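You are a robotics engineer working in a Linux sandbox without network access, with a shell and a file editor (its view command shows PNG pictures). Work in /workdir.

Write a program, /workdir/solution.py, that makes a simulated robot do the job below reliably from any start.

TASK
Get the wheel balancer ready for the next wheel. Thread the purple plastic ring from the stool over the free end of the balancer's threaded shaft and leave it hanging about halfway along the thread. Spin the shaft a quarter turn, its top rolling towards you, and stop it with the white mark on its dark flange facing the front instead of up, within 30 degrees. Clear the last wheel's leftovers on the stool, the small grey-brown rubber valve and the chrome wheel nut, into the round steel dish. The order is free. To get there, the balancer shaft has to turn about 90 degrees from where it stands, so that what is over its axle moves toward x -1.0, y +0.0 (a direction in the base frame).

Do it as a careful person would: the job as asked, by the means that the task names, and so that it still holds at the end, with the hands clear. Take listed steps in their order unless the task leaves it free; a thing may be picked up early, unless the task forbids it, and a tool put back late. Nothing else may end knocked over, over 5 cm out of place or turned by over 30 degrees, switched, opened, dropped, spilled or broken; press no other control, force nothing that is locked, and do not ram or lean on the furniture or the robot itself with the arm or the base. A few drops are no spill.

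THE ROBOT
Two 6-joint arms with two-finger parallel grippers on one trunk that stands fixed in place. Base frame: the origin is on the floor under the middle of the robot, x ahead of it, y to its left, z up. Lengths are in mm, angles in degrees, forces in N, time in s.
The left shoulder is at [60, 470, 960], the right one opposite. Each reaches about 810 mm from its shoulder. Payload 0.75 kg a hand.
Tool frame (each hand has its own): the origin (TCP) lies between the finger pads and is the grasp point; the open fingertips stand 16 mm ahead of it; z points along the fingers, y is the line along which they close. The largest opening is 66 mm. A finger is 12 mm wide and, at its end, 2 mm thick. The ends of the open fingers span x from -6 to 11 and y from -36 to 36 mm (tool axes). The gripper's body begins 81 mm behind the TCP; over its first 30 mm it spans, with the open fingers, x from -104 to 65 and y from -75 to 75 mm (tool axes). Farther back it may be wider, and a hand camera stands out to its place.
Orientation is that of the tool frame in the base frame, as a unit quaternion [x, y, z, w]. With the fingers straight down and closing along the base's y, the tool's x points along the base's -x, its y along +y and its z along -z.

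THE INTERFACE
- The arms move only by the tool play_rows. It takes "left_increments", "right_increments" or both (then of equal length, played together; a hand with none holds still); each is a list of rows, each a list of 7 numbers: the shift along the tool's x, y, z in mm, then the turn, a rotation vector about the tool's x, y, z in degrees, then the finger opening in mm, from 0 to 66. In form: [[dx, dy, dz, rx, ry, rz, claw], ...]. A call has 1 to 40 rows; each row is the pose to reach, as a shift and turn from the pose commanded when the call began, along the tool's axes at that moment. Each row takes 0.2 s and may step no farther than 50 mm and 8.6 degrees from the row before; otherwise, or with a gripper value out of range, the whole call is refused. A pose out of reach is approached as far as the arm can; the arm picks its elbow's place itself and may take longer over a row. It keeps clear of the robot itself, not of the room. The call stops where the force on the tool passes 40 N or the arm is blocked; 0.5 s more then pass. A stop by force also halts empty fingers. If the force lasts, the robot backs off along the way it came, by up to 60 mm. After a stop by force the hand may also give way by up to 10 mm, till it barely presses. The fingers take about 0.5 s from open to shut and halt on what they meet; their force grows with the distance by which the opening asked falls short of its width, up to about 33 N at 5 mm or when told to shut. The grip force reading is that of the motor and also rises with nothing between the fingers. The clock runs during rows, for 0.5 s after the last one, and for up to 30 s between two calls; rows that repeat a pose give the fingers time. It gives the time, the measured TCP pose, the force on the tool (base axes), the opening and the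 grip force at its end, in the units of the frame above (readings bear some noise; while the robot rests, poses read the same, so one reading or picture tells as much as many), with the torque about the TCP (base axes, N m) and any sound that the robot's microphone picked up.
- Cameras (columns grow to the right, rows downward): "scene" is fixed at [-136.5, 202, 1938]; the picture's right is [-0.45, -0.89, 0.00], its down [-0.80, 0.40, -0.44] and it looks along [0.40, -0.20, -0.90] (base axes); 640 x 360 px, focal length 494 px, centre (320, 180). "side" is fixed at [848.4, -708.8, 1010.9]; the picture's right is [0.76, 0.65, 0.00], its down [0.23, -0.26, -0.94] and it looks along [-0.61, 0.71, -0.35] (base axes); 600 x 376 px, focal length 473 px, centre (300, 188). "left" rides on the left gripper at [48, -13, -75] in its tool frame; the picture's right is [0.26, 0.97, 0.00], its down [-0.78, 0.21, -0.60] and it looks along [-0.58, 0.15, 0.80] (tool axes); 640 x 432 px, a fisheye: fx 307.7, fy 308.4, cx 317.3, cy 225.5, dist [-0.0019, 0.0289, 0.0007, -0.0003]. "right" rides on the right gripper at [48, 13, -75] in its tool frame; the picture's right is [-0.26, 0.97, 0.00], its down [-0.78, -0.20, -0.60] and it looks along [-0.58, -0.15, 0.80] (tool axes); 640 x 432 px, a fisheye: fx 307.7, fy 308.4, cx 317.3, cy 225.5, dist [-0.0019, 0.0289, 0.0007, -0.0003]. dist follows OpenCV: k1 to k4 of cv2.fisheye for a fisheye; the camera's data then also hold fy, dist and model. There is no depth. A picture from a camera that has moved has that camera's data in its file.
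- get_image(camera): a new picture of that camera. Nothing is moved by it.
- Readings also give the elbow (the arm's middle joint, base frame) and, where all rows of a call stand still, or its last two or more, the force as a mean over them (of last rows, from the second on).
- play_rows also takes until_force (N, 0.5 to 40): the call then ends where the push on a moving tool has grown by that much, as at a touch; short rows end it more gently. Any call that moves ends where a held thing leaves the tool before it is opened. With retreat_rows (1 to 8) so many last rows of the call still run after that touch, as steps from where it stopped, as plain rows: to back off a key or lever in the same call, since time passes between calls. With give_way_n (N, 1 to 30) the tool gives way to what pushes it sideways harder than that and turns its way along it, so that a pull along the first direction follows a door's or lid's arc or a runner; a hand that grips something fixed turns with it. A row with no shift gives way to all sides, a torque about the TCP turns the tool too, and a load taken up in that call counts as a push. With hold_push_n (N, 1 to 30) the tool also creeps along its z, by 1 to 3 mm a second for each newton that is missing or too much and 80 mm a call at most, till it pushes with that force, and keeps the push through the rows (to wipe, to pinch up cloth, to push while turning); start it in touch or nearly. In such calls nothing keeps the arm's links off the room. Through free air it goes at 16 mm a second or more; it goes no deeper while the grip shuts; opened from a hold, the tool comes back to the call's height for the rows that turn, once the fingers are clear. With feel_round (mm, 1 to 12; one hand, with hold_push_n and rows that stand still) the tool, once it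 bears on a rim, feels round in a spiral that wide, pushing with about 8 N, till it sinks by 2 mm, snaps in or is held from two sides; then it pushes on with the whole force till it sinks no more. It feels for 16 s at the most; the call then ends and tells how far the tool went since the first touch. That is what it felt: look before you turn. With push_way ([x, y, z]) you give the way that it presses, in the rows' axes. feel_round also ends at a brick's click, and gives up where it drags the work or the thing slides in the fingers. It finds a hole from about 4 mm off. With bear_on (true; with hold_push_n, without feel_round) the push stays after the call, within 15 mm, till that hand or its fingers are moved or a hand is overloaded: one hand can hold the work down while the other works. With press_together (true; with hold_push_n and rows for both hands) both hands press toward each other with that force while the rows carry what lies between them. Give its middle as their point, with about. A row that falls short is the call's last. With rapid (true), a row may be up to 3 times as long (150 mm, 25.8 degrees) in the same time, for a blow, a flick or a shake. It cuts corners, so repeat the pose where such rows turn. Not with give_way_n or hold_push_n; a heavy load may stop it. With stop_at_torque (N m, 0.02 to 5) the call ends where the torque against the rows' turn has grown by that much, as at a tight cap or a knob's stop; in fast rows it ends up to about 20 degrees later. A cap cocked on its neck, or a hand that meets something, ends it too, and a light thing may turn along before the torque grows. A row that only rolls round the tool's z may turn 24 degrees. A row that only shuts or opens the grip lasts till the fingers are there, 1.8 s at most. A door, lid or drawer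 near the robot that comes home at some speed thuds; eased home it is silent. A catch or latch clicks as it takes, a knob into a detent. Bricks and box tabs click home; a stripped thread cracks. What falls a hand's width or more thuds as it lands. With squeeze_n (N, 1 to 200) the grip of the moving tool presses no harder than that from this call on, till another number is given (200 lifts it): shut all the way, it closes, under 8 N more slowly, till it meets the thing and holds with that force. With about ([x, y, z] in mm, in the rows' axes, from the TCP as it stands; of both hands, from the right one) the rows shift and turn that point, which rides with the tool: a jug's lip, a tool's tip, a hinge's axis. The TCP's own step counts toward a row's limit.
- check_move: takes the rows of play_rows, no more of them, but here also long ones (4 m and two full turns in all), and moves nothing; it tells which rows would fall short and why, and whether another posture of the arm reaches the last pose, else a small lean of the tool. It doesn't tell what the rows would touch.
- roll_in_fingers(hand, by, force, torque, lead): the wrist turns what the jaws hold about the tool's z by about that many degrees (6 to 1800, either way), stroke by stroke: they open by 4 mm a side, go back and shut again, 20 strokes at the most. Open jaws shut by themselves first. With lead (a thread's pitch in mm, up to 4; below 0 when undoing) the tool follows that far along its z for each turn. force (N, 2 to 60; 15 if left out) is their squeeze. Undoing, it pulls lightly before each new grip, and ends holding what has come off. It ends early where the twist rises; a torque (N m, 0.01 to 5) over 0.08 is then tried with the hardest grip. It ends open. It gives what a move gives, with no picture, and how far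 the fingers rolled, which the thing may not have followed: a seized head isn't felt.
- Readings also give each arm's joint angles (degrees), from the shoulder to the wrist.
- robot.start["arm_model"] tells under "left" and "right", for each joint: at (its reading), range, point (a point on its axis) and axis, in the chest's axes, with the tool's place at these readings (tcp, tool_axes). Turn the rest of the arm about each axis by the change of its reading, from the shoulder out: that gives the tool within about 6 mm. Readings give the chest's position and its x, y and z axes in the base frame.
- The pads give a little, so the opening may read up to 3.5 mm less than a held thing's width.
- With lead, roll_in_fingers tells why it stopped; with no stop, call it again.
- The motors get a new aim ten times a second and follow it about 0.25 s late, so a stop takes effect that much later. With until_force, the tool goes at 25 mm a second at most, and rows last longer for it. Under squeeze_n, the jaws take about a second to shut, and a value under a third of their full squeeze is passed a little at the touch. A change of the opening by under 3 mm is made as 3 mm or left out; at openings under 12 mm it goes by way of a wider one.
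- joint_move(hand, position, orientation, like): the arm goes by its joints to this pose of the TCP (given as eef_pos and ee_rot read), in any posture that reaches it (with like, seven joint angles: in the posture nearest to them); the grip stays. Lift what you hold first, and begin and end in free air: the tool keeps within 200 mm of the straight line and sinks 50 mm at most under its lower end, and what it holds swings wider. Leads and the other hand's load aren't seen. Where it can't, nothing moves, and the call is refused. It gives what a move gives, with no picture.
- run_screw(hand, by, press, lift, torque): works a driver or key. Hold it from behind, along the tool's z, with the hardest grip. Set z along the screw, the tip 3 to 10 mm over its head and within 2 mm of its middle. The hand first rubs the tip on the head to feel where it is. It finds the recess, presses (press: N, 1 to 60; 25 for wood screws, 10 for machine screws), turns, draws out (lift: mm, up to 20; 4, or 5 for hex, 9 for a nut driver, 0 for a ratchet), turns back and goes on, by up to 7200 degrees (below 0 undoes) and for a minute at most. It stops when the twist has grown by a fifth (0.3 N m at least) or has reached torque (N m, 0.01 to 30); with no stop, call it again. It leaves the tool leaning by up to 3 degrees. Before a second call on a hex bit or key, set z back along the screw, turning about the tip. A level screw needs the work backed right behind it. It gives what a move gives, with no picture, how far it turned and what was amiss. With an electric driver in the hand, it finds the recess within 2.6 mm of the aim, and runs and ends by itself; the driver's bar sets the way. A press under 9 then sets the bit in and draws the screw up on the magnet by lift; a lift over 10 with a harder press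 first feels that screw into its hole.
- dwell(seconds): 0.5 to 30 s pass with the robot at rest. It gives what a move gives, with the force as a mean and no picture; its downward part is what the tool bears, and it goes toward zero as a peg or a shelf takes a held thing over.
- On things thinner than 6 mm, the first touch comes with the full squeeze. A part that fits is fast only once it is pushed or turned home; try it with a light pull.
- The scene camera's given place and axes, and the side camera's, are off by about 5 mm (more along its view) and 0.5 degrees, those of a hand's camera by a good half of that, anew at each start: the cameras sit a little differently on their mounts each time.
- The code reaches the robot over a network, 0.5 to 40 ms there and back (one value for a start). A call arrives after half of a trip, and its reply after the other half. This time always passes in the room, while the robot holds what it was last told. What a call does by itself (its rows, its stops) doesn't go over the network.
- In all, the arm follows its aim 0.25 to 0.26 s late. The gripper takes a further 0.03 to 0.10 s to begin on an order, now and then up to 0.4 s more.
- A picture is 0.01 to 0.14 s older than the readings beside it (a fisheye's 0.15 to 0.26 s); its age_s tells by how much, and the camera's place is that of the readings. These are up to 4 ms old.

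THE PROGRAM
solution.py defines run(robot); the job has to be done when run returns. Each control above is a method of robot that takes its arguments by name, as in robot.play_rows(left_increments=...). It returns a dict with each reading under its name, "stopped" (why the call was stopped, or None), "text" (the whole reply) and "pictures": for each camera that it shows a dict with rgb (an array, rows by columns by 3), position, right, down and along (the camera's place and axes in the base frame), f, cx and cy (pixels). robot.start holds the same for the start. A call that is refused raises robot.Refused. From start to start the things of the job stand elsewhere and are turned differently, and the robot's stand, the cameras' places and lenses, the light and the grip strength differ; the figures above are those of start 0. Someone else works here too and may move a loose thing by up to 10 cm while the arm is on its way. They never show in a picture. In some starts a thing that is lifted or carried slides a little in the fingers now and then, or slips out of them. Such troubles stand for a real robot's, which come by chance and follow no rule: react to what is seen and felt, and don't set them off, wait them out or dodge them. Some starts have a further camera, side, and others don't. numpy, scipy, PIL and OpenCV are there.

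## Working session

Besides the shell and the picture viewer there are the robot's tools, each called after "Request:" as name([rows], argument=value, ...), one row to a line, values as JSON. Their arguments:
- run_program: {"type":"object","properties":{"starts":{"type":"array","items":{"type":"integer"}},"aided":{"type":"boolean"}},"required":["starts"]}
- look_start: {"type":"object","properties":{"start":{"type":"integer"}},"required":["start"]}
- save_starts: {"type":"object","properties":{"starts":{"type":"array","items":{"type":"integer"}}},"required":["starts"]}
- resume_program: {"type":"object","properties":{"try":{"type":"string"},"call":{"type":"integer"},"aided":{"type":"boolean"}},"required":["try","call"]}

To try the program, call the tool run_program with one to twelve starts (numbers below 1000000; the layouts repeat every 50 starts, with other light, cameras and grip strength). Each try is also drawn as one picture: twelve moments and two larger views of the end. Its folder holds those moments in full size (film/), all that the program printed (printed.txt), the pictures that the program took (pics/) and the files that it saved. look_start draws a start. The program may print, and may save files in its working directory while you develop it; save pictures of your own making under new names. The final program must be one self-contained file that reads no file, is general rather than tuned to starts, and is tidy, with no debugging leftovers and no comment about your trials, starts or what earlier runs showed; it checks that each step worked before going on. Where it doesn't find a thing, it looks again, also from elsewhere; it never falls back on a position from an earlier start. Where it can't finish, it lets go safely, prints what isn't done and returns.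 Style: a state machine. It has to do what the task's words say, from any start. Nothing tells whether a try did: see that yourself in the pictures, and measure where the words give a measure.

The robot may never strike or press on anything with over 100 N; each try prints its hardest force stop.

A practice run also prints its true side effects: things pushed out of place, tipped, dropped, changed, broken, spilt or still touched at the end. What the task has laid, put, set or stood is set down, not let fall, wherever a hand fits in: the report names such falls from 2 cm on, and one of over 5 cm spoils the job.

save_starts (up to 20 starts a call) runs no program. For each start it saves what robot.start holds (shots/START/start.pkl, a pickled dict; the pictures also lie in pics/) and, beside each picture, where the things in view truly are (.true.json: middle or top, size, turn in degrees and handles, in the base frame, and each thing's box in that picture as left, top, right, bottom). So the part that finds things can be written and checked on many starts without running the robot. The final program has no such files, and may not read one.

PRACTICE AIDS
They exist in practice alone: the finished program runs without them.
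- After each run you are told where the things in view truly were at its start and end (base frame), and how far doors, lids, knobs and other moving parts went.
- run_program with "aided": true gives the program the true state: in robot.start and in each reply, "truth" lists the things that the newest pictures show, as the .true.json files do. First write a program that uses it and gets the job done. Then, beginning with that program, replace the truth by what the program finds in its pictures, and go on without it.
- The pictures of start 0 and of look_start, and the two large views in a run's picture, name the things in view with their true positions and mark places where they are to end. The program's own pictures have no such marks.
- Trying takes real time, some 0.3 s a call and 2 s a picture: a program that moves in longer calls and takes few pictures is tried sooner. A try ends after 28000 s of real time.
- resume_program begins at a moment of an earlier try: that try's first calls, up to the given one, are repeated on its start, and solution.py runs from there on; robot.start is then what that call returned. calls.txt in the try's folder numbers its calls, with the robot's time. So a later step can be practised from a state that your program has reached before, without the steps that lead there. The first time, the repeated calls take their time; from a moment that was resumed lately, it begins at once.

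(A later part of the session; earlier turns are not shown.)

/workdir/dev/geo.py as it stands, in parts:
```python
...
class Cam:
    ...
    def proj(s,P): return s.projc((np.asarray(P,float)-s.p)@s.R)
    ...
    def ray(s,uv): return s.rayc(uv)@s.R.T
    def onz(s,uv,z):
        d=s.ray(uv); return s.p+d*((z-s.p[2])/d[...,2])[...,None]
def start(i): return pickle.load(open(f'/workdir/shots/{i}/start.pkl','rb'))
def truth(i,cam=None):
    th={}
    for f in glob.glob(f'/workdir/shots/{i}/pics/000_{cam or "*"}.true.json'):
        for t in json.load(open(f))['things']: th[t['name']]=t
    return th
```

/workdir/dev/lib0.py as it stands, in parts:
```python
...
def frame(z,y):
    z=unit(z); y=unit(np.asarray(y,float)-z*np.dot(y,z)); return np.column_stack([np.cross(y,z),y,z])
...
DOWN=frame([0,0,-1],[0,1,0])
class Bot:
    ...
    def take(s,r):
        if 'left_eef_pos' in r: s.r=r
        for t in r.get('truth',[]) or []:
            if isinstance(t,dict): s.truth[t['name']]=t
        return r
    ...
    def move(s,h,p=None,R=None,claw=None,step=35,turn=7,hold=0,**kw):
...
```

View /workdir/m.png

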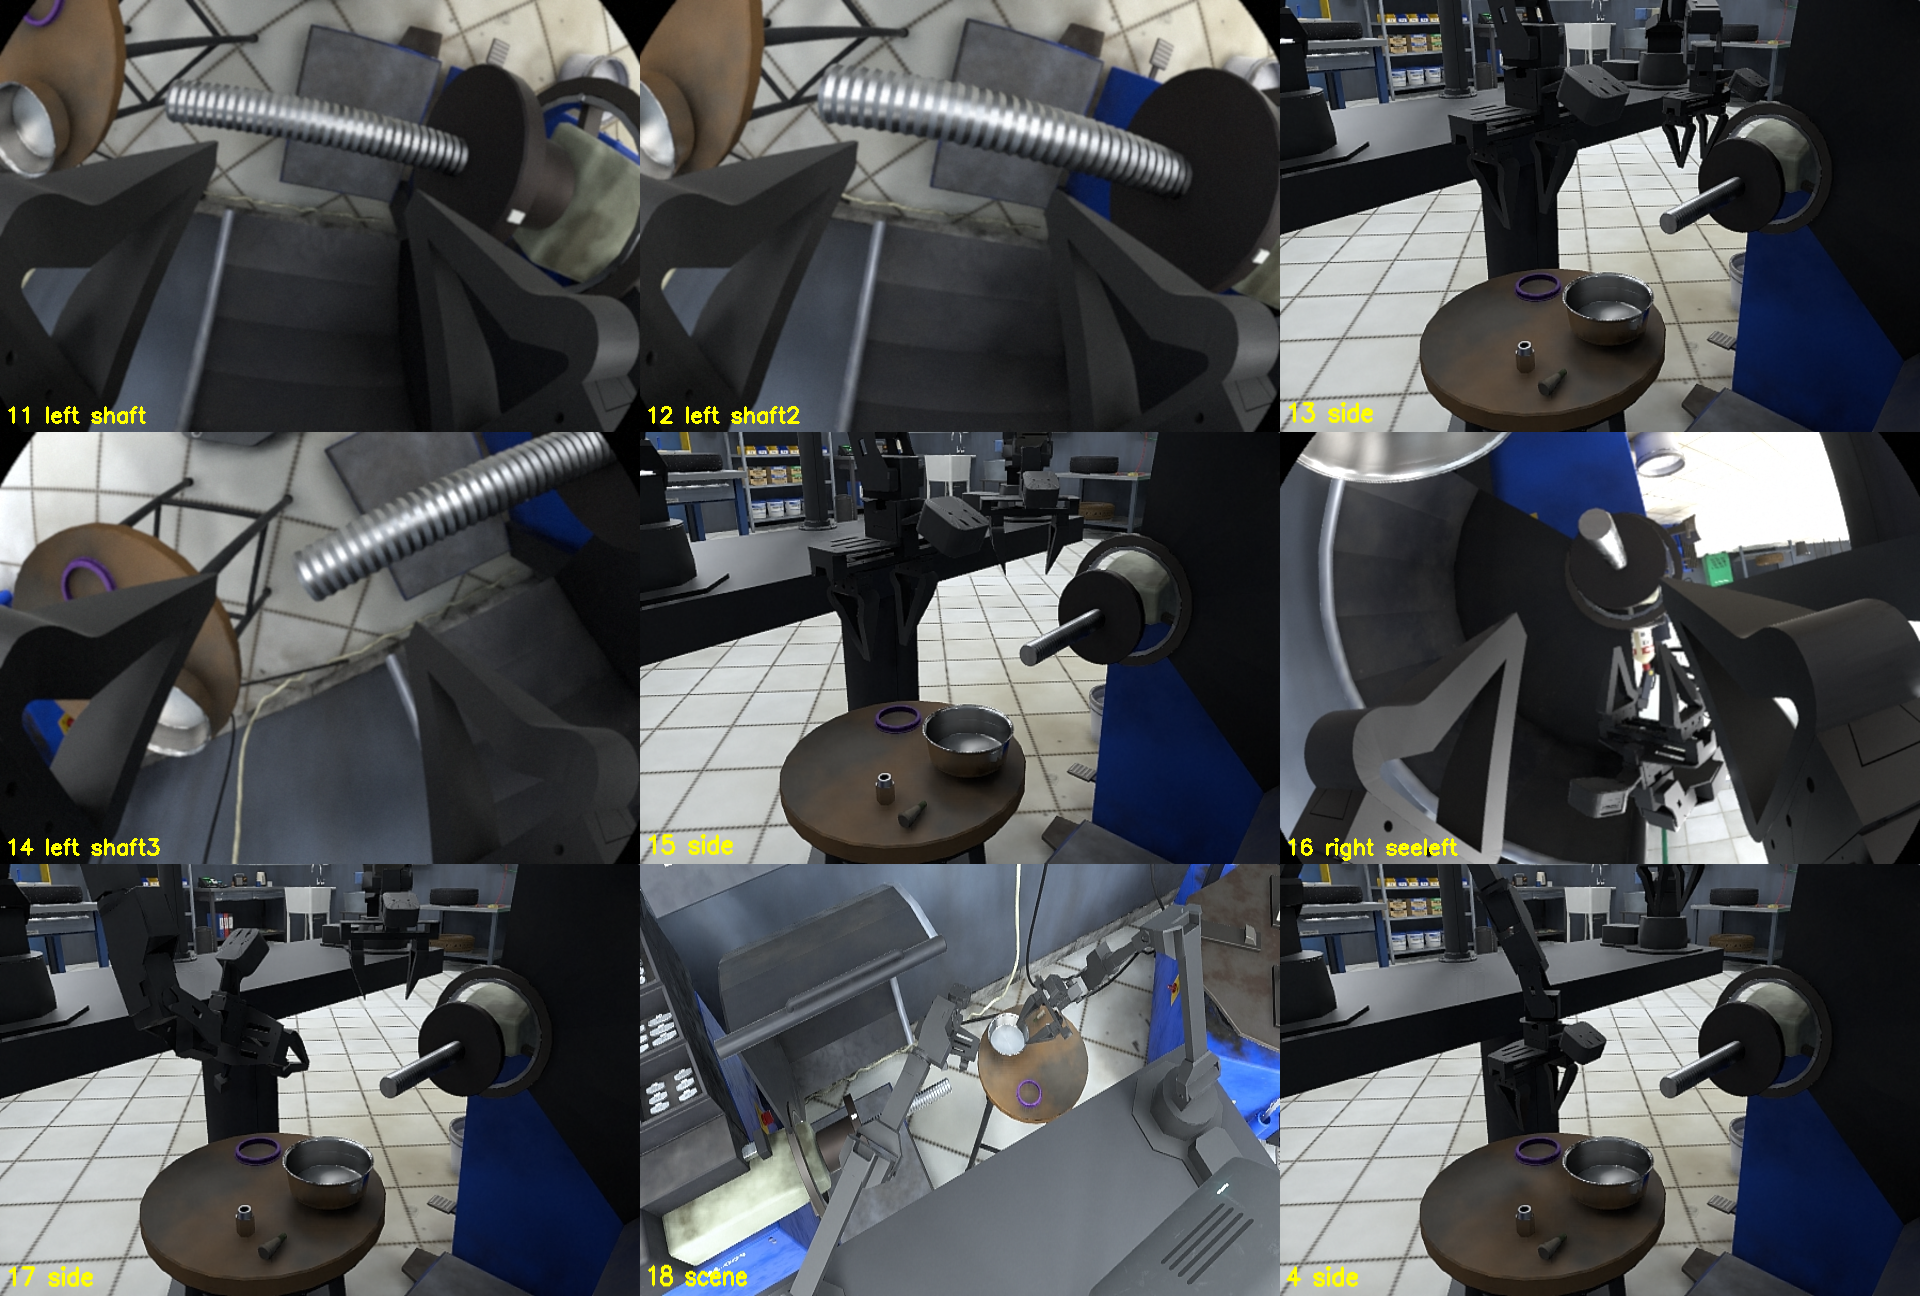

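```bash
cd /workdir/dev; cat >> geo.py <<'E'
from scipy.optimize import least_squares
import itertools, copy
def corners(t):
    c=np.array(list(itertools.product([-.5,.5],repeat=3)))*t['size']
    return Rot.from_euler('z',t['yaw'],degrees=True).apply(c)+t['centre']
def moved(cam,x):
    c=copy.copy(cam); c.p=cam.p+x[:3]; c.R=Rot.from_rotvec(x[3:6],degrees=True).as_matrix()@cam.R; return c
def truecam(cam,things,names=('purple hub ring','chrome wheel nut','perished snap-in valve','steel parts dish')):
    T=[t for t in things if t['name'] in names and 'box' in t and t.get('tilt',0)==0]
    def res(x):
        c=moved(cam,x); o=[]
        for t in T:
            u=c.proj(corners(t)); o+=list(np.r_[u.min(0),u.max(0)]-t['box'])
        return np.r_[o,x[:3]/50,x[3:]/20]
    r=least_squares(res,np.zeros(6),loss='soft_l1')
    return moved(cam,r.x),r.x,r.fun[:-6]
E
python3 - <<'E'
from geo import *
np.set_printoptions(precision=1,suppress=True,linewidth=200)
L=pickle.load(open('../runs/004_start0/log.pkl','rb'))
for e in L:
    if e['cam'] in('right','side') and e['tag']!='seeleft':
        c,x,f=truecam(Cam(e['pic']),e['truth']); print(e['cam'],e['tag'],x,f)
E
cat > kin.py <<'E'
import numpy as np, pickle
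from scipy.spatial.transform import Rotation as Rot
from scipy.optimize import least_squares
M=pickle.load(open('/workdir/shots/0/start.pkl','rb'))['arm_model']
def fk(h,q,pts=False):
    m=M[h]; R=np.eye(3); t=np.zeros(3); P=[]
    for i in range(7):
        a=np.array(m['axis'][i]); p=np.array(m['point'][i])
        P.append(R@p+t+[0,0,960])
        if not a.any(): continue
        Ri=Rot.from_rotvec(a/np.linalg.norm(a)*np.radians(q[i]-m['at'][i])).as_matrix()
        t=t+R@(p-Ri@p); R=R@Ri
    out=R@np.array(m['tcp'])+t+[0,0,960], R@np.array(m['tool_axes']).T
    return (*out,P) if pts else out
def ik(h,p,R,q0=None):
    m=M[h]; idx=[0,1,3,4,5,6]; q0=np.array(m['at'] if q0 is None else q0,float)
    lo,hi=np.array(m['range'])[idx].T
    def res(x):
        q=np.zeros(7); q[idx]=x; a,A=fk(h,q)
        return np.r_[a-p,200*Rot.from_matrix(A@R.T).as_rotvec()]
    r=least_squares(res,np.clip(q0[idx],lo+.1,hi-.1),bounds=(lo,hi)); q=np.zeros(7); q[idx]=r.x
    return q,np.linalg.norm(r.fun)
E
python3 - <<'E'
from kin import *
from lib0 import *
for X,P in [(420,260),(370,260),(470,310),(420,360),(520,410)]:
    print(X,P)
    for a in (0,20,35,50):
        R=frame([np.sin(np.radians(a)),0,-np.cos(np.radians(a))],[0,1,0])
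        p=np.array([X,P-320,700])-R[:,2]*40
        q,e=ik('left',p,R); print(' thread',a,q,round(e,1),fk('left',q,1)[2][5])
    for a in (-25,0,25,45):
        R=frame([np.sin(np.radians(a)),0,-np.cos(np.radians(a))],[np.cos(np.radians(a)),0,np.sin(np.radians(a))])
        p=np.array([X,P-170,700])
        q,e=ik('left',p,R); print(' spin',a,q,round(e,1),R[:,0])
    for d in ([-100,-110],[110,-100],[90,60],[-100,80]):
        q,e=ik('right',np.array([X-20+d[0],P-560+d[1],650]),DOWN); print(' pick',d,q,round(e,1))
E
```

```text
right ov [0. 0. 0. 0. 0. 0.] []
right ov2 [0. 0. 0. 0. 0. 0.] []
right ring150 [0. 0. 0. 0. 0. 0.] []
right ring60 [0. 0. 0. 0. 0. 0.] []
side  [0. 0. 0. 0. 0. 0.] []
right w40 [0. 0. 0. 0. 0. 0.] []
right w20 [0. 0. 0. 0. 0. 0.] []
right w0 [0. 0. 0. 0. 0. 0.] []
right nut120 [0. 0. 0. 0. 0. 0.] []
right nut60 [0. 0. 0. 0. 0. 0.] []
side  [0. 0. 0. 0. 0. 0.] []
side  [0. 0. 0. 0. 0. 0.] []
side  [0. 0. 0. 0. 0. 0.] []
side  [0. 0. 0. 0. 0. 0.] []
420 260
 thread 0 [55.8 70.   0.  32.2  0.  71.5 55.8] 32.4 [394.7 -22.6 943.5]
 thread 20 [ 62.3  70.    0.   35.6 -19.3  65.   68.8] 5.3 [335.1 -53.3 926. ]
 thread 35 [ 67.2  67.9   0.   45.9 -38.7  57.7  86. ] 0.0 [282.5 -59.9 896.5]
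 thread 50 [ 71.6  69.5   0.   51.7 -59.6  57.3 105.3] 0.0 [236.3 -59.9 854.2]
 spin -25 [ 40.5  70.    0.   44.   16.   84.4 -53.5] 6.5 [0. 1. 0.]
 spin 0 [ 46.5  56.1   0.   70.4  -0.   53.6 -43.5] 0.0 [-0.  1.  0.]
 spin 25 [ 54.1  50.5   0.   87.7 -39.2  32.8  -4.2] 0.0 [-0.  1.  0.]
 spin 45 [ 60.1  53.    0.   94.1 -81.7  38.3  40.4] 0.0 [-0.  1.  0.]
 pick [-100, -110] [ 14.   40.5   0.  138.1   0.4   1.5  13.6] 0.0
 pick [110, -100] [ 8.8 53.5  0.  89.9  0.  36.7  8.8] 0.0
 pick [90, 60] [28.1 57.5  0.  80.   0.  42.5 28.1] 0.0
 pick [-100, 80] [ 46.1  44.1   0.  117.4   0.1  18.5  46. ] 0.0
370 260
 thread 0 [59.7 70.   0.  32.5  0.  74.8 59.6] 13.5 [360.5 -43.7 941.7]
 thread 20 [ 66.7  64.9   0.   46.1 -20.7  62.4  75.3] 0.0 [288.  -59.9 925.4]
 thread 35 [ 72.   63.3   0.   55.6 -40.8  56.5  93.8] 0.0 [232.5 -59.9 896.5]
 thread 50 [ 76.6  66.4   0.   58.5 -60.2  59.1 111.5] 0.0 [186.3 -59.9 854.2]
 spin -25 [ 43.9  63.2   0.   59.3  17.5  76.7 -53.1] 0.0 [0. 1. 0.]
 spin 0 [ 50.8  50.8   0.   82.   -0.   47.3 -39.2] 0.0 [-0.  1.  0.]
 spin 25 [ 59.3  47.2   0.   95.6 -44.   31.6   6.2] 0.0 [-0.  1.  0.]
 spin 45 [ 66.1  50.8   0.  100.2 -81.8  40.8  47.1] 0.0 [-0.  1.  0.]
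 pick [-100, -110] [ 17.5  41.2   0.  147.1  -0.1  -8.2  17.5] 0.0
 pick [110, -100] [  9.9  48.5   0.  103.2   0.   28.3   9.9] 0.0
 pick [90, 60] [31.2 52.3  0.  93.1  0.  34.7 31.1] 0.0
 pick [-100, 80] [ 52.7  42.3   0.  124.6   0.2  13.2  52.6] 0.0
470 310
 thread 0 [49.5 70.   0.  32.3  0.  72.7 49.4] 25.7 [446.7  17.3 943. ]
 thread 20 [ 55.6  66.3   0.   43.2 -18.9  60.2  63.6] 0.0 [388.   -9.9 925.4]
 thread 35 [ 60.4  62.1   0.   58.2 -41.4  48.9  85.4] 0.0 [332.5  -9.9 896.5]
 thread 50 [ 64.8  63.6   0.   64.7 -66.4  49.1 110. ] 0.0 [286.3  -9.9 854.2]
 spin -25 [ 33.7  70.    0.   43.4  13.5  85.3 -59.4] 12.8 [0. 1. 0.]
 spin 0 [ 38.8  56.6   0.   69.3  -0.1  54.2 -51.2] 0.0 [-0.  1.  0.]
 spin 25 [ 45.4  49.8   0.   89.4 -39.3  28.4 -11.7] 0.0 [-0.  1.  0.]
 spin 45 [ 50.9  51.7   0.   97.6 -92.3  33.3  43.7] 0.0 [-0.  1.  0.]
 pick [-100, -110] [ 20.8  42.1   0.  125.4   0.1  12.5  20.7] 0.0
 pick [110, -100] [13.5 61.4  0.  70.7  0.  47.9 13.4] 0.0
 pick [90, 60] [30.2 69.5  0.  52.7  0.  57.9 30.2] 0.0
 pick [-100, 80] [ 46.   49.6   0.  100.4   0.1  30.1  45.9] 0.0
420 360
 thread 0 [50.1 58.9  0.  55.5  0.  65.6 50. ] 0.0 [420.   40.1 939.8]
 thread 20 [ 57.1  50.9   0.   75.5 -23.9  45.1  72.8] 0.0 [338.   40.1 925.4]
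 thread 35 [ 62.6  50.3   0.   83.8 -51.5  40.5 101.4] 0.0 [282.5  40.1 896.5]
 thread 50 [ 67.7  53.9   0.   87.5 -76.2  46.8 127.6] 0.0 [236.3  40.1 854.2]
 spin -25 [ 32.2  58.9   0.   68.7  13.5  74.4 -64. ] 0.0 [0. 1. 0.]
 spin 0 [ 37.9  46.2   0.   92.4  -0.1  41.4 -52.1] 0.0 [-0.  1.  0.]
 spin 25 [ 45.5  42.2   0.  108.4 -58.2  20.8   9. ] 0.0 [-0.  1.  0.]
 spin 45 [  52.    46.1    0.   114.8 -107.9   35.9   63.9] 0.0 [-0.  1.  0.]
 pick [-100, -110] [ 33.7  41.3   0.  129.9   0.2   8.8  33.5] 0.0
 pick [110, -100] [20.7 56.6  0.  82.1  0.  41.3 20.6] 0.0
 pick [90, 60] [37.5 66.5  0.  59.3  0.  54.2 37.4] 0.0
 pick [-100, 80] [55.5 50.2  0.  98.5  0.1 31.3 55.4] 0.0
520 410
 thread 0 [39.6 70.   0.  32.8  0.  76.9 39.5] 1.4 [518.6  91.3 940. ]
 thread 20 [ 45.1  55.2   0.   66.4 -19.7  45.8  57.4] 0.0 [438.   90.1 925.4]
 thread 35 [ 49.7  52.4   0.   79.2 -50.   34.8  88.4] 0.0 [382.5  90.1 896.5]
 thread 50 [ 54.   54.5   0.   85.9 -84.3  38.5 124.1] 0.0 [336.3  90.1 854.2]
 spin -25 [ 22.9  70.    0.   43.5   9.4  87.6 -69.1] 10.6 [0. 1. 0.]
 spin 0 [ 26.6  54.5   0.   73.8  -0.1  51.7 -63.4] 0.0 [-0.  1.  0.]
 spin 25 [ 31.5  47.    0.   96.  -40.8  19.8 -21.9] 0.0 [-0.  1.  0.]
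 spin 45 [  35.8   48.8    0.   105.9 -117.6   27.9   57.6] 0.0 [-0.  1.  0.]
 pick [-100, -110] [ 31.7  48.    0.  104.9   0.1  27.2  31.6] 0.0
 pick [110, -100] [21.8 70.   0.  49.7  0.  56.1 21.7] 22.8
 pick [90, 60] [35.6 70.   0.  47.3  0.  51.5 35.6] 63.7
 pick [-100, 80] [49.6 63.2  0.  66.6  0.  50.2 49.6] 0.0
```

```bash
cd /workdir/dev; python3 - <<'E'
from geo import *
np.set_printoptions(precision=1,suppress=True,linewidth=200)
L=pickle.load(open('../runs/004_start0/log.pkl','rb'))
print(L[0]['truth']); print(L[0]['r'].keys())
for i in range(8):
    s=start(i)
    for c in ('right','scene'):
        cc,x,f=truecam(Cam(s['pictures'][c]),list(truth(i,c).values())); print(i,c,x,f)
E
```

```text
[{'name': 'purple hub ring', 'centre': [322.0, -241.0, 640.0], 'size': [71.0, 62.0, 9.0], 'yaw': 135.0, 'tilt': 0, 'foot_top_z': [635.0, 644.0]}, {'name': 'balancer shaft thread', 'top': [420.0, 90.0, 718.0], 'size': [20.0, 240.0], 'yaw': 0.0}, {'name': 'balancer shaft', 'centre': [420.0, 234.0, 700.0], 'moves': 'turns', 'axis': [0.0, -1.0, 0.0], 'pivot': [420.0, 260.0, 700.0], 'now': 0.0, 'shut_open': [0.0, 360.0]}, {'name': 'perished snap-in valve', 'centre': [495.0, -376.0, 644.0], 'size': [18.0, 44.0, 18.0], 'yaw': -169.0, 'tilt': 0, 'foot_top_z': [635.0, 653.0]}, {'name': 'top dish', 'top': [472.0, -252.0, 649.0], 'size': [74.0, 74.0], 'yaw': -7.0}, {'name': 'chrome wheel nut', 'centre': [447.0, -377.0, 650.0], 'size': [22.0, 19.0, 30.0], 'yaw': -44.0, 'tilt': 0, 'foot_top_z': [635.0, 665.0]}, {'name': 'steel parts dish', 'centre': [472.0, -252.0, 660.0], 'size': [120.0, 117.0, 50.0], 'yaw': -7.0, 'tilt': 0, 'foot_top_z': [635.0, 685.0]}, {'name': 'balancer hood', 'centre': [716.0, 201.0, 844.0], 'handles': [[454.0, 150.0, 1185.0]], 'moves': 'turns', 'axis': [0.0,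 1.0, 0.0], 'pivot': [420.0, 360.0, 700.0], 'now': 72.0, 'shut_open': [0.0, 72.0]}, {'name': 'workshop stool', 'centre': [400.0, -300.0, 318.0], 'size': [444.0, 444.0, 635.0], 'yaw': -90.0, 'tilt': 0, 'foot_top_z': [0.0, 635.0]}]
dict_keys(['stopped', 'text', 't', 'left_eef_pos', 'left_ee_rot', 'left_wrist_force', 'left_torque', 'left_width', 'left_finger_force', 'left_joint angles', 'left_elbow', 'right_eef_pos', 'right_ee_rot', 'right_wrist_force', 'right_torque', 'right_width', 'right_finger_force', 'right_joint angles', 'right_elbow', "right joints allow a turn about the tool's z of", 'chest position', 'chest axes'])
0 right [67.7 21.  21.7 -1.9  9.   3.1] [-1.4  0.   1.1  5.1 -0.  -4.6  3.6  0.8 -0.9 -3.5  4.1  0.3 -2.  -0.4 -0.3  0.6]
0 scene [  5.9 -50.  151.    3.6   2.1   1. ] [ 0.1 -4.4 -0.2 -0.6 -0.2  0.1  1.2  2.7 -0.6 -0.4 -0.   1.2 -1.5 -2.2  5.8  8.2]
1 right [-32.   34.6   9.6  -6.7  -5.8   1.1] [  5.   -3.1  -0.8  -1.    0.4   0.5   0.6   3.1  -0.4  -1.3   2.4   3.1 -16.5 -16.5  -1.2   3.9]
1 scene [-21.6  26.6 109.5   0.6   0.2  -0.2] [-0.7 -3.7  1.7  1.  -1.3 -2.2  0.4  1.  -1.4 -0.7 -0.2  0.5  0.1 -0.4  3.7  5.7]
2 right [58.1 60.  -6.7 -7.7  8.5  1.1] [-0.7 -0.4  0.9 -4.5 -0.4 -0.3  1.2  4.3 -0.3 -0.1  1.7  1.5 -4.   2.3 -0.  -5.5]
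2 scene [ 27.9 -52.7  81.9   3.4   2.5  -1.2] [ 1.7  0.7  2.9  0.2 -1.4 -2.8  0.5 -0.2 -1.9 -0.4 -0.6  1.1 -5.9 -1.8  4.5 12.7]
3 right [ 54.7 -27.2  13.8   3.1   5.8  -0.8] [-3.9 -1.   7.1 10.5 -0.8 -1.8  2.2  3.4  0.3  1.3  4.1 -0.2 -4.  -2.4 -0.7 -0. ]
3 scene [  40.5 -111.8  122.7    7.2    3.3    0.8] [-0.  -4.9  4.8  0.   0.3 -0.1 -0.3  1.7 -2.8 -2.9 -0.   0.  -5.6  0.1  6.6 14.1]
4 right [-12.7 -24.9  -1.3  -0.8  -3.6   1.5] [ 2.7  1.9 -0.8 -0.8 -1.7 -2.   4.8  2.3  0.1 -1.3  2.8  0.5 -5.7 -5.6 -0.6  2.3]
4 scene [  9.5 -27.6 105.3   1.1   1.9   0.4] [  0.9  -0.2   4.2   4.   -0.2  -2.3   0.7   0.   -5.   -0.7  -2.6   0.6 -11.7  -1.6   2.8  13.8]
5 right [-38.7  43.8   5.9  -7.4  -7.6   2. ] [ 0.7  0.4 -0.3 -1.7 -0.3  0.5  3.5  8.4 -0.3 -6.8  0.1 -0.1 -7.6 -2.3  0.2 28.4]
5 scene [  68.2 -164.9  119.1    9.6    4.6    0.2] [  2.3  -1.2   6.    3.3  -2.2  -2.5   0.7   0.3  -2.3  -0.9  -0.7   3.1 -11.   -1.2   6.1  15.8]
6 right [45.6 27.2 15.8 -5.5  6.5 -0.3] [ 0.8  1.6  0.1 -1.5 -3.  -1.7  0.3  4.3 -0.1 -1.2  1.7 -1.2 -9.   0.5  0.  22.8]
6 scene [12.8  3.4 74.5  0.7  1.5  1. ] [-4.7 -3.7  3.2  2.2 -2.5 -2.8  1.  -2.3 -1.6 -0.8  1.7  3.  -1.5  0.8  3.9  7.2]
7 right [-37.8   5.1   9.   -0.8  -6.3  -3. ] [  0.4   1.7  -1.7  -2.6  -0.   -2.3   3.4   2.8  -0.   -5.6   4.3   2.6 -20.4  -9.9  -0.4   6.1]
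7 scene [ -4.6 -16.  104.9   0.5   0.7  -1.7] [  3.7   0.9   0.9  -0.1  -1.9  -1.6  -1.   -0.1 -12.8  -0.7   2.4  14.6]
```

```bash
cd /workdir/dev; python3 - <<'E'
from geo import *
L=pickle.load(open('../runs/004_start0/log.pkl','rb'))
def crop(i,x,y,w,h,s):
    im=L[i]['pic']['rgb'][y:y+h,x:x+w,::-1]; return cv2.resize(im,None,fx=s,fy=s,interpolation=cv2.INTER_CUBIC)
a=crop(6,210,20,200,200,4); b=crop(9,250,50,200,200,4)
c=cv2.resize(cv2.convertScaleAbs(L[10]['pic']['rgb'][90:290,130:330,::-1],alpha=2.5),None,fx=4,fy=4,interpolation=cv2.INTER_CUBIC)
d=crop(12,160,20,200,200,4)
cv2.imwrite('../m.png',np.vstack([np.hstack([a,b]),np.hstack([c,d])]))
E
```

```text
(no output)
```

View /workdir/m.png

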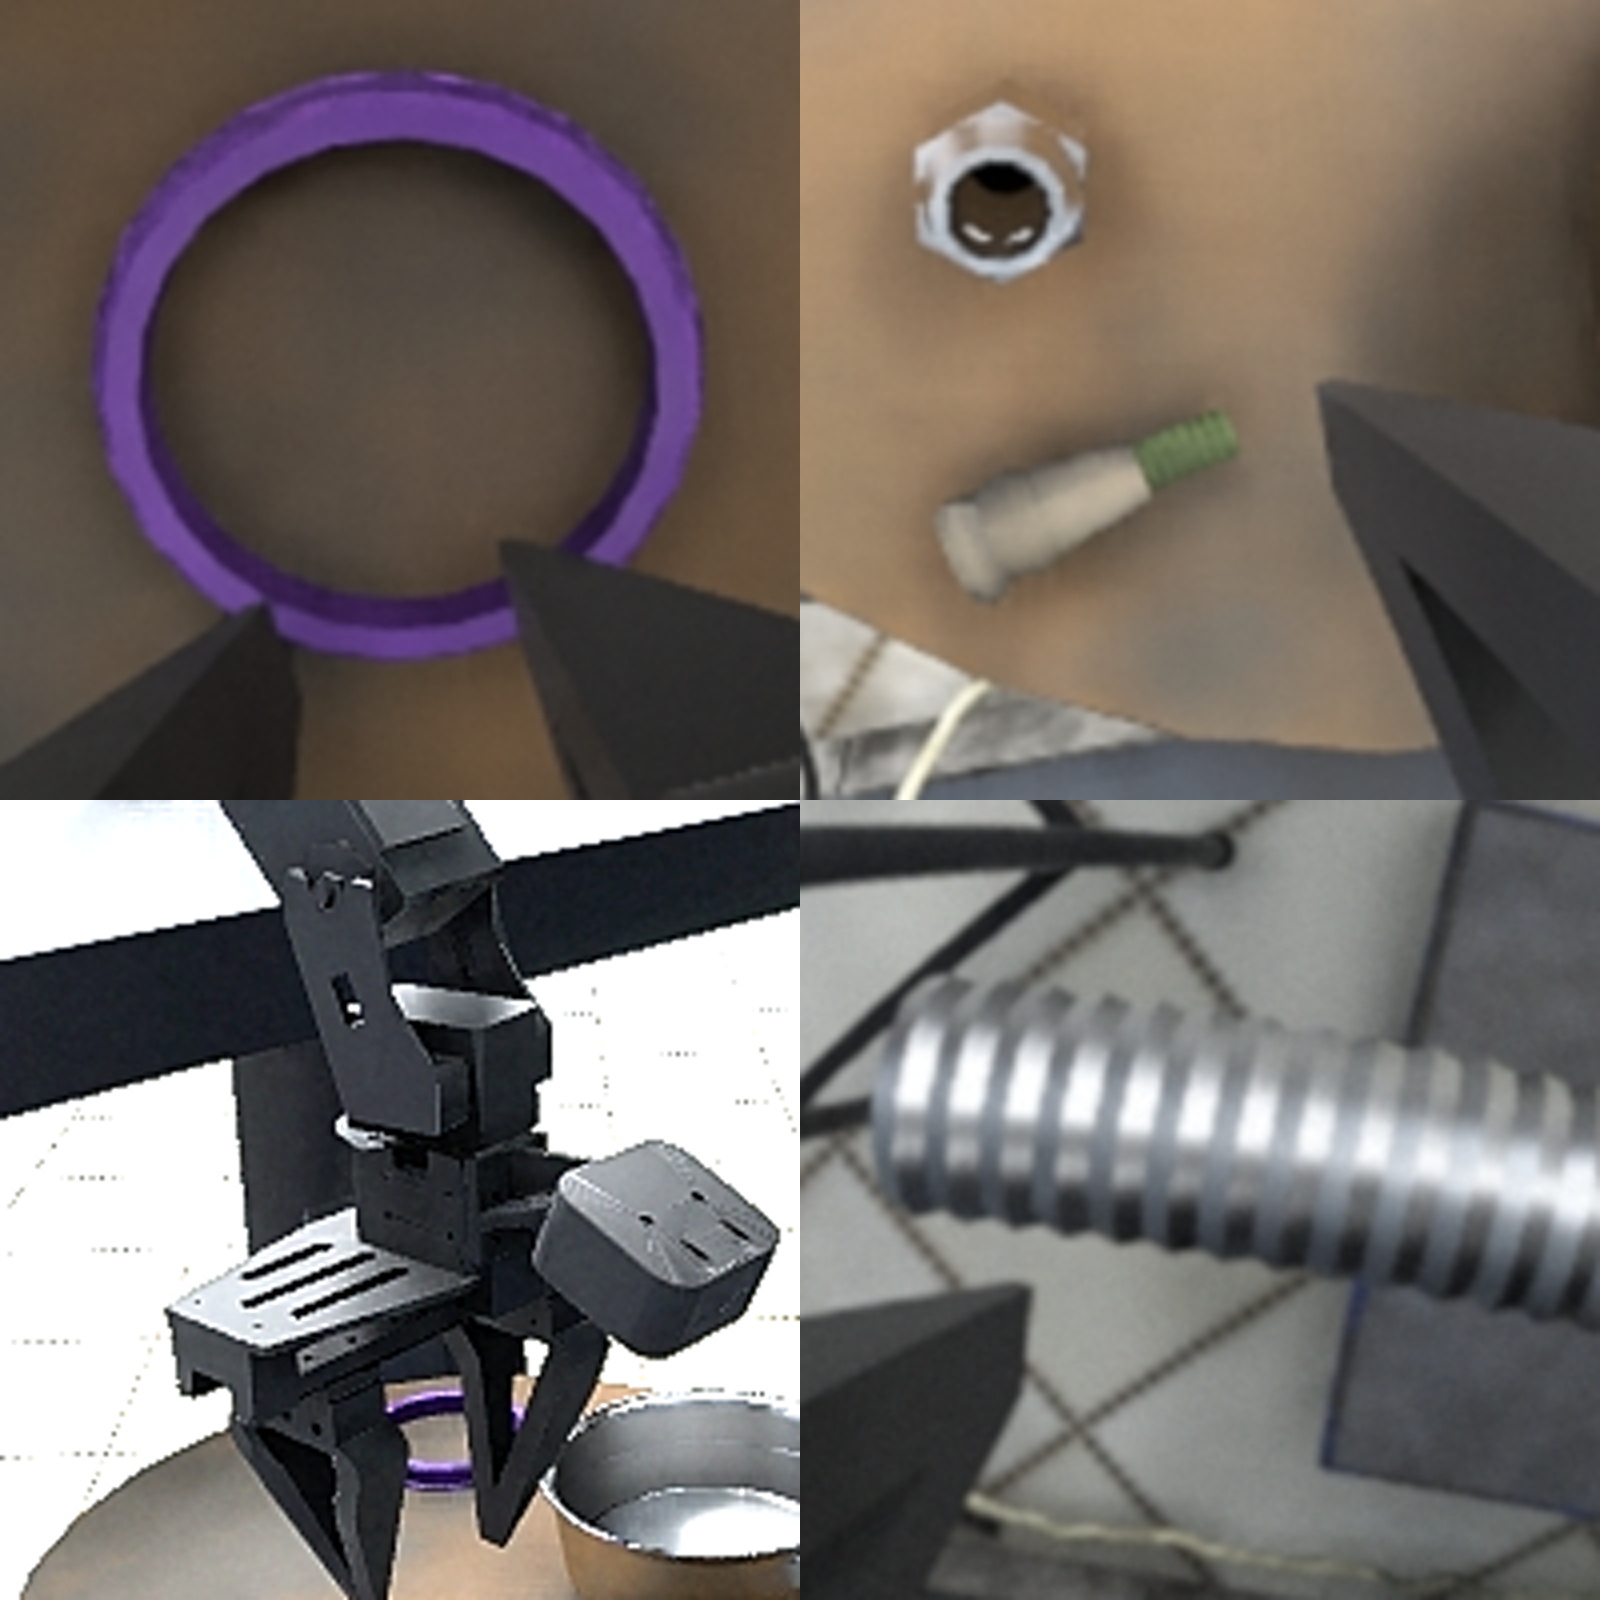

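```bash
cd /workdir/dev; cat > ring0.py <<'E'
from geo import *
from scipy import ndimage as ndi
def purple(rgb):
    f=cv2.GaussianBlur(rgb.astype(np.float32),(0,0),0.8)
    r,g,b=f[...,0],f[...,1],f[...,2]
    return np.minimum(1.6*(r-g),b-g)/(r+g+b+20)
def outline(rgb,thr=0.11,minarea=60):
    p=purple(rgb); m=p>thr
    lab,n=ndi.label(m); 
    if not n: return None
    ar=ndi.sum(m,lab,range(1,n+1)); m=np.isin(lab,1+np.flatnonzero(ar>=max(minarea,.05*ar.max())))
    P=[]
    a,b=p[:,:-1],p[:,1:]; y,x=np.nonzero(m[:,:-1]!=m[:,1:]); P.append(np.c_[x+(thr-a[y,x])/(b[y,x]-a[y,x]),y])
    a,b=p[:-1],p[1:]; y,x=np.nonzero(m[:-1]!=m[1:]); P.append(np.c_[x,y+(thr-a[y,x])/(b[y,x]-a[y,x])])
    return np.vstack(P),m
def box(r,z,r0,r1,z0,z1):
    a=np.abs(r-(r0+r1)/2)-(r1-r0)/2; b=np.abs(z-(z0+z1)/2)-(z1-z0)/2
    return np.hypot(np.maximum(a,0),np.maximum(b,0))+np.minimum(np.maximum(a,b),0)
def gap(rays,c,n,D):
    ri,ro,rl,hl=D
    dc=rays@c; dn=rays@n; cn=c@n; cc=c@c
    def sdf(t):
        z=t*dn[:,None]-cn; r=np.sqrt(np.maximum(t*t-2*t*dc[:,None]+cc-z*z,0))
        return np.minimum(box(r,z,ri,ro,-4.5,4.5),box(r,z,ri,rl,-4.5,-4.5+hl))
    t=dc[:,None]+np.arange(-38,38.1,1.5); 
    t=t[np.arange(len(t)),sdf(t).argmin(1)][:,None]+np.linspace(-1.5,1.5,31)
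    return sdf(t).min(1)
E
python3 - <<'E'
from ring0 import *
np.set_printoptions(precision=2,suppress=True,linewidth=200)
L=pickle.load(open('../runs/004_start0/log.pkl','rb'))
for i in (0,1,2,3,5,6,7):
    cam=Cam(L[i]['pic']); P,m=outline(cam.rgb); P=P[::3]; rays=cam.ray(P)
    c0=cam.onz(P.mean(0),640)-cam.p
    def res(x):
        n=np.array([x[3],x[4],1.]); n/=np.linalg.norm(n)
        return gap(rays,x[:3],n,(x[5],x[6],35.5,2))
    r=least_squares(res,np.r_[c0,0,0,28,33],loss='cauchy',f_scale=.4,diff_step=None,x_scale=[1,1,1,.02,.02,1,1])
    print(L[i]['tag'],r.x[:3]+cam.p,np.degrees(r.x[3:5]),r.x[5:],np.linalg.norm(r.x[:3]),np.linalg.norm(cam.p-[322,-241,639.5]),np.median(abs(r.fun)))
E
```

```text
ov [ 321.35 -246.91  647.91] [ 1.24 -0.19] [28.3  28.32] 382.02539389695386 391.08633317977257 0.17455702242442037
ov2 [ 309.64 -260.79  651.28] [-2.75 -5.19] [28.38 33.  ] 387.3219686147169 401.1463199382489 0.14116597159122474
ring150 [ 324.96 -244.79  635.82] [ 1.84 -0.49] [28.73 33.  ] 238.61265719629907 234.30862126690943 0.14097593280444584
ring60 [ 319.52 -248.02  631.92] [ 2.87 -0.29] [28.37 26.01] 151.34917026288267 144.02642118722528 0.17846681027582445
w40 [ 322.23 -245.36  642.8 ] [1.65 0.16] [28.69 32.7 ] 140.64719738208555 143.39075981387367 0.11966878019146385
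w20 [ 322.23 -245.29  643.01] [1.95 0.26] [28.7  32.66] 140.42460078284407 143.37171966604853 0.11353660755600217
w0 [ 322.14 -245.3   643.34] [0.55 0.78] [28.48 28.45] 140.06291178870444 143.34580565890306 0.1679252382282641
```

```bash
cd /workdir; cat > dev/e2.py <<'E'
def run(robot):
    b=Bot(robot); rng=np.random.default_rng(0); data=[]
    X,P,_=b.truth['balancer shaft']['pivot']
    a=np.radians(35)
    RL=frame([np.sin(a),0,-np.cos(a)],[0,1,0])
    for h,c,R in (('right',np.array([X-40,P-560,760.]),DOWN),('left',np.array([X-30,P-300,800.]),RL)):
        b.move(h,c,R,hold=2)
        p=c.copy()
        for k in range(40):
            d=rng.normal(size=3)*rng.choice([1.5,3,6,12]); p=c+np.clip(p+d-c,-30,30)
            r=b.move(h,p,R,hold=int(k%2)*2+1)
            data.append((h,p,R,{k:v for k,v in r.items() if k not in('pictures','truth')}))
            if k%8==0:
                r=b.take(robot.dwell(seconds=2)); data.append((h,p,R,{k:v for k,v in r.items() if k not in('pictures','truth')}))
    pickle.dump((data,robot.start['arm_model'],{k:v for k,v in robot.start.items() if k not in('pictures','truth')}),open('data.pkl','wb'))
E
cat dev/lib0.py dev/e2.py > solution.py
```

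```text
(no output)
```

Request:
run_program(starts=[1], aided=true)

```text
start 1: the program ran to its end; ended at 118 s after 92 calls; force stops 0; side effects: none; picture: runs/005_start1/film.png
truly, at the start (base frame, mm): purple hub ring middle [332.0, -222.0, 640.0], turned -27.0 degrees; balancer shaft thread top [420.0, 90.0, 718.0], turned 0.0 degrees; balancer shaft middle [420.0, 234.0, 700.0], turned to 0.0 degrees (shut 0.0, open 360.0); perished snap-in valve middle [276.0, -334.0, 644.0], turned -11.0 degrees; top dish top [466.0, -274.0, 649.0], turned -163.0 degrees; chrome wheel nut middle [322.0, -320.0, 650.0], turned -129.0 degrees; steel parts dish middle [466.0, -274.0, 660.0], turned -163.0 degrees; workshop stool middle [400.0, -300.0, 318.0], turned -90.0 degrees
truly, at the end (base frame, mm): purple hub ring middle [332.0, -222.0, 640.0], turned -27.0 degrees; balancer shaft thread top [420.0, 90.0, 718.0], turned 0.0 degrees; balancer shaft middle [420.0, 234.0, 700.0], turned to 0.0 degrees (shut 0.0, open 360.0); perished snap-in valve middle [276.0, -334.0, 644.0], turned -11.0 degrees; top dish top [466.0, -274.0, 649.0], turned -163.0 degrees; chrome wheel nut middle [322.0, -320.0, 650.0], turned -129.0 degrees; steel parts dish middle [466.0, -274.0, 660.0], turned -163.0 degrees; workshop stool middle [400.0, -300.0, 318.0], turned -90.0 degrees; balancer hood middle [716.0, 201.0, 844.0], turned to 72.0 degrees (shut 0.0, open 72.0)
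truly, parts that move: balancer shaft turns from 0 (shut) to 360 (open) degrees: 0 at the start, 0 to 0 on the way, 0 at the end; balancer hood turns from 0 (shut) to 72 (open) degrees: 72 at the start, 72 to 72 on the way, 72 at the end
5.7] w 66.0 0.0 J [68.6, 53.8, 0.0, 58.3, -37.4, 61.2, 84.7] None []
left t 100.2 cmd [372.2 -52.9 823.4] off [ 0.2  5.2 -7.8] rot [ 0.9  0.4 -0.1] F [-3.9, 12.9, -2.5] w 66.0 0.1 J [69.0, 53.8, 0.0, 57.5, -37.4, 61.4, 84.9] None []
left t 101.1 cmd [363.3 -45.7 830. ] off [  0.8   3.6 -17.2] rot [1.6 0.7 0.2] F [9.8, -25.4, -5.6] w 66.0 0.0 J [69.7, 52.7, 0.0, 60.1, -37.7, 61.3, 86.2] None []
left t 102.4 cmd [360.  -66.9 818.4] off [1.4 1.5 5.1] rot [-0.4 -0.2  0.1] F [-8.4, 26.1, 2.4] w 66.0 0.0 J [70.8, 55.6, 0.0, 52.6, -37.1, 63.9, 85.4] None []
left t 103.3 cmd [360. -70. 830.] off [1.  2.  1.1] rot [-0.2 -0.   0.2] F [-7.2, 23.9, 1.0] w 66.0 0.0 J [70.9, 55.7, 0.0, 50.8, -36.5, 65.5, 84.3] None []
left t 104.7 cmd [365.1 -70.  830. ] off [-1.4 -1.4  4.3] rot [-0.3 -0.1 -0.1] F [-9.3, 26.4, 1.8] w 66.0 0.0 J [70.7, 56.3, 0.0, 49.0, -36.2, 66.1, 83.2] None []
left t 105.6 cmd [365.7 -70.  830. ] off [-1.6 -0.9  4.4] rot [-0.3 -0.1 -0.1] F [-7.9, 24.0, 1.8] w 66.0 0.1 J [70.7, 56.3, 0.0, 49.0, -36.2, 66.1, 83.1] None []
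left t 106.9 cmd [360.  -67.6 829.5] off [ 1.1 -0.5 -1.1] rot [0.3 0.2 0.2] F [5.4, -15.3, 1.4] w 66.0 0.1 J [70.9, 56.3, 0.0, 50.1, -36.2, 66.0, 83.8] None []
left t 107.8 cmd [372.8 -70.  830. ] off [-1.1 -1.1  5.4] rot [-0.4 -0.1 -0.1] F [-8.5, 25.8, 1.3] w 66.0 0.0 J [70.0, 57.0, 0.0, 47.3, -35.9, 66.5, 82.0] None []
left t 111.6 cmd [364.8 -68.  820. ] off [ 1.7 -1.8  5.7] rot [-0.3 -0.   0.1] F [2.7, -9.1, 4.0] w 66.0 0.0 J [70.4, 57.1, 0.0, 49.1, -36.3, 65.4, 83.7] None []
left t 112.5 cmd [378.9 -70.  817.3] off [-1.8  1.4  4.2] rot [-0.  -0.   0.1] F [-9.6, 25.4, 3.3] w 66.0 0.0 J [69.4, 58.4, 0.0, 47.4, -36.2, 65.3, 82.4] None []
left t 113.8 cmd [378.3 -70.  818.5] off [-0.7 -0.7  4.1] rot [-0.4 -0.2 -0.1] F [-10.7, 27.4, 2.4] w 66.0 0.0 J [69.4, 58.6, 0.0, 46.7, -36.1, 65.4, 82.1] None []
left t 114.8 cmd [376.5 -70.  814.2] off [1.1 0.1 4.5] rot [-0.1  0.1 -0. ] F [-8.7, 23.6, 4.0] w 66.0 0.1 J [69.4, 59.0, 0.0, 46.7, -36.1, 65.4, 82.2] None []
left t 116.3 cmd [409.6 -57.5 804.8] off [-1.8 -0.6  4.7] rot [-0.  -0.   0.1] F [-9.0, 19.8, 3.6] w 66.0 0.0 J [66.1, 60.0, 0.0, 46.5, -36.0, 62.9, 80.0] None []
left t 117.2 cmd [401.6 -63.4 804.7] off [ 0.6 -0.4  4. ] rot [-0.2 -0.  -0.2] F [-10.7, 28.2, 2.4] w 66.0 0.0 J [66.9, 60.8, 0.0, 45.1, -35.9, 63.6, 80.1] None []
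left t 118.5 cmd [392.6 -70.  821.8] off [-0.6  2.9 -5.1] rot [0.7 0.3 0.2] F [-6.6, 17.0, -2.0] w 66.0 0.0 J [68.0, 60.8, 0.0, 43.4, -35.4, 66.5, 79.6] None []
```

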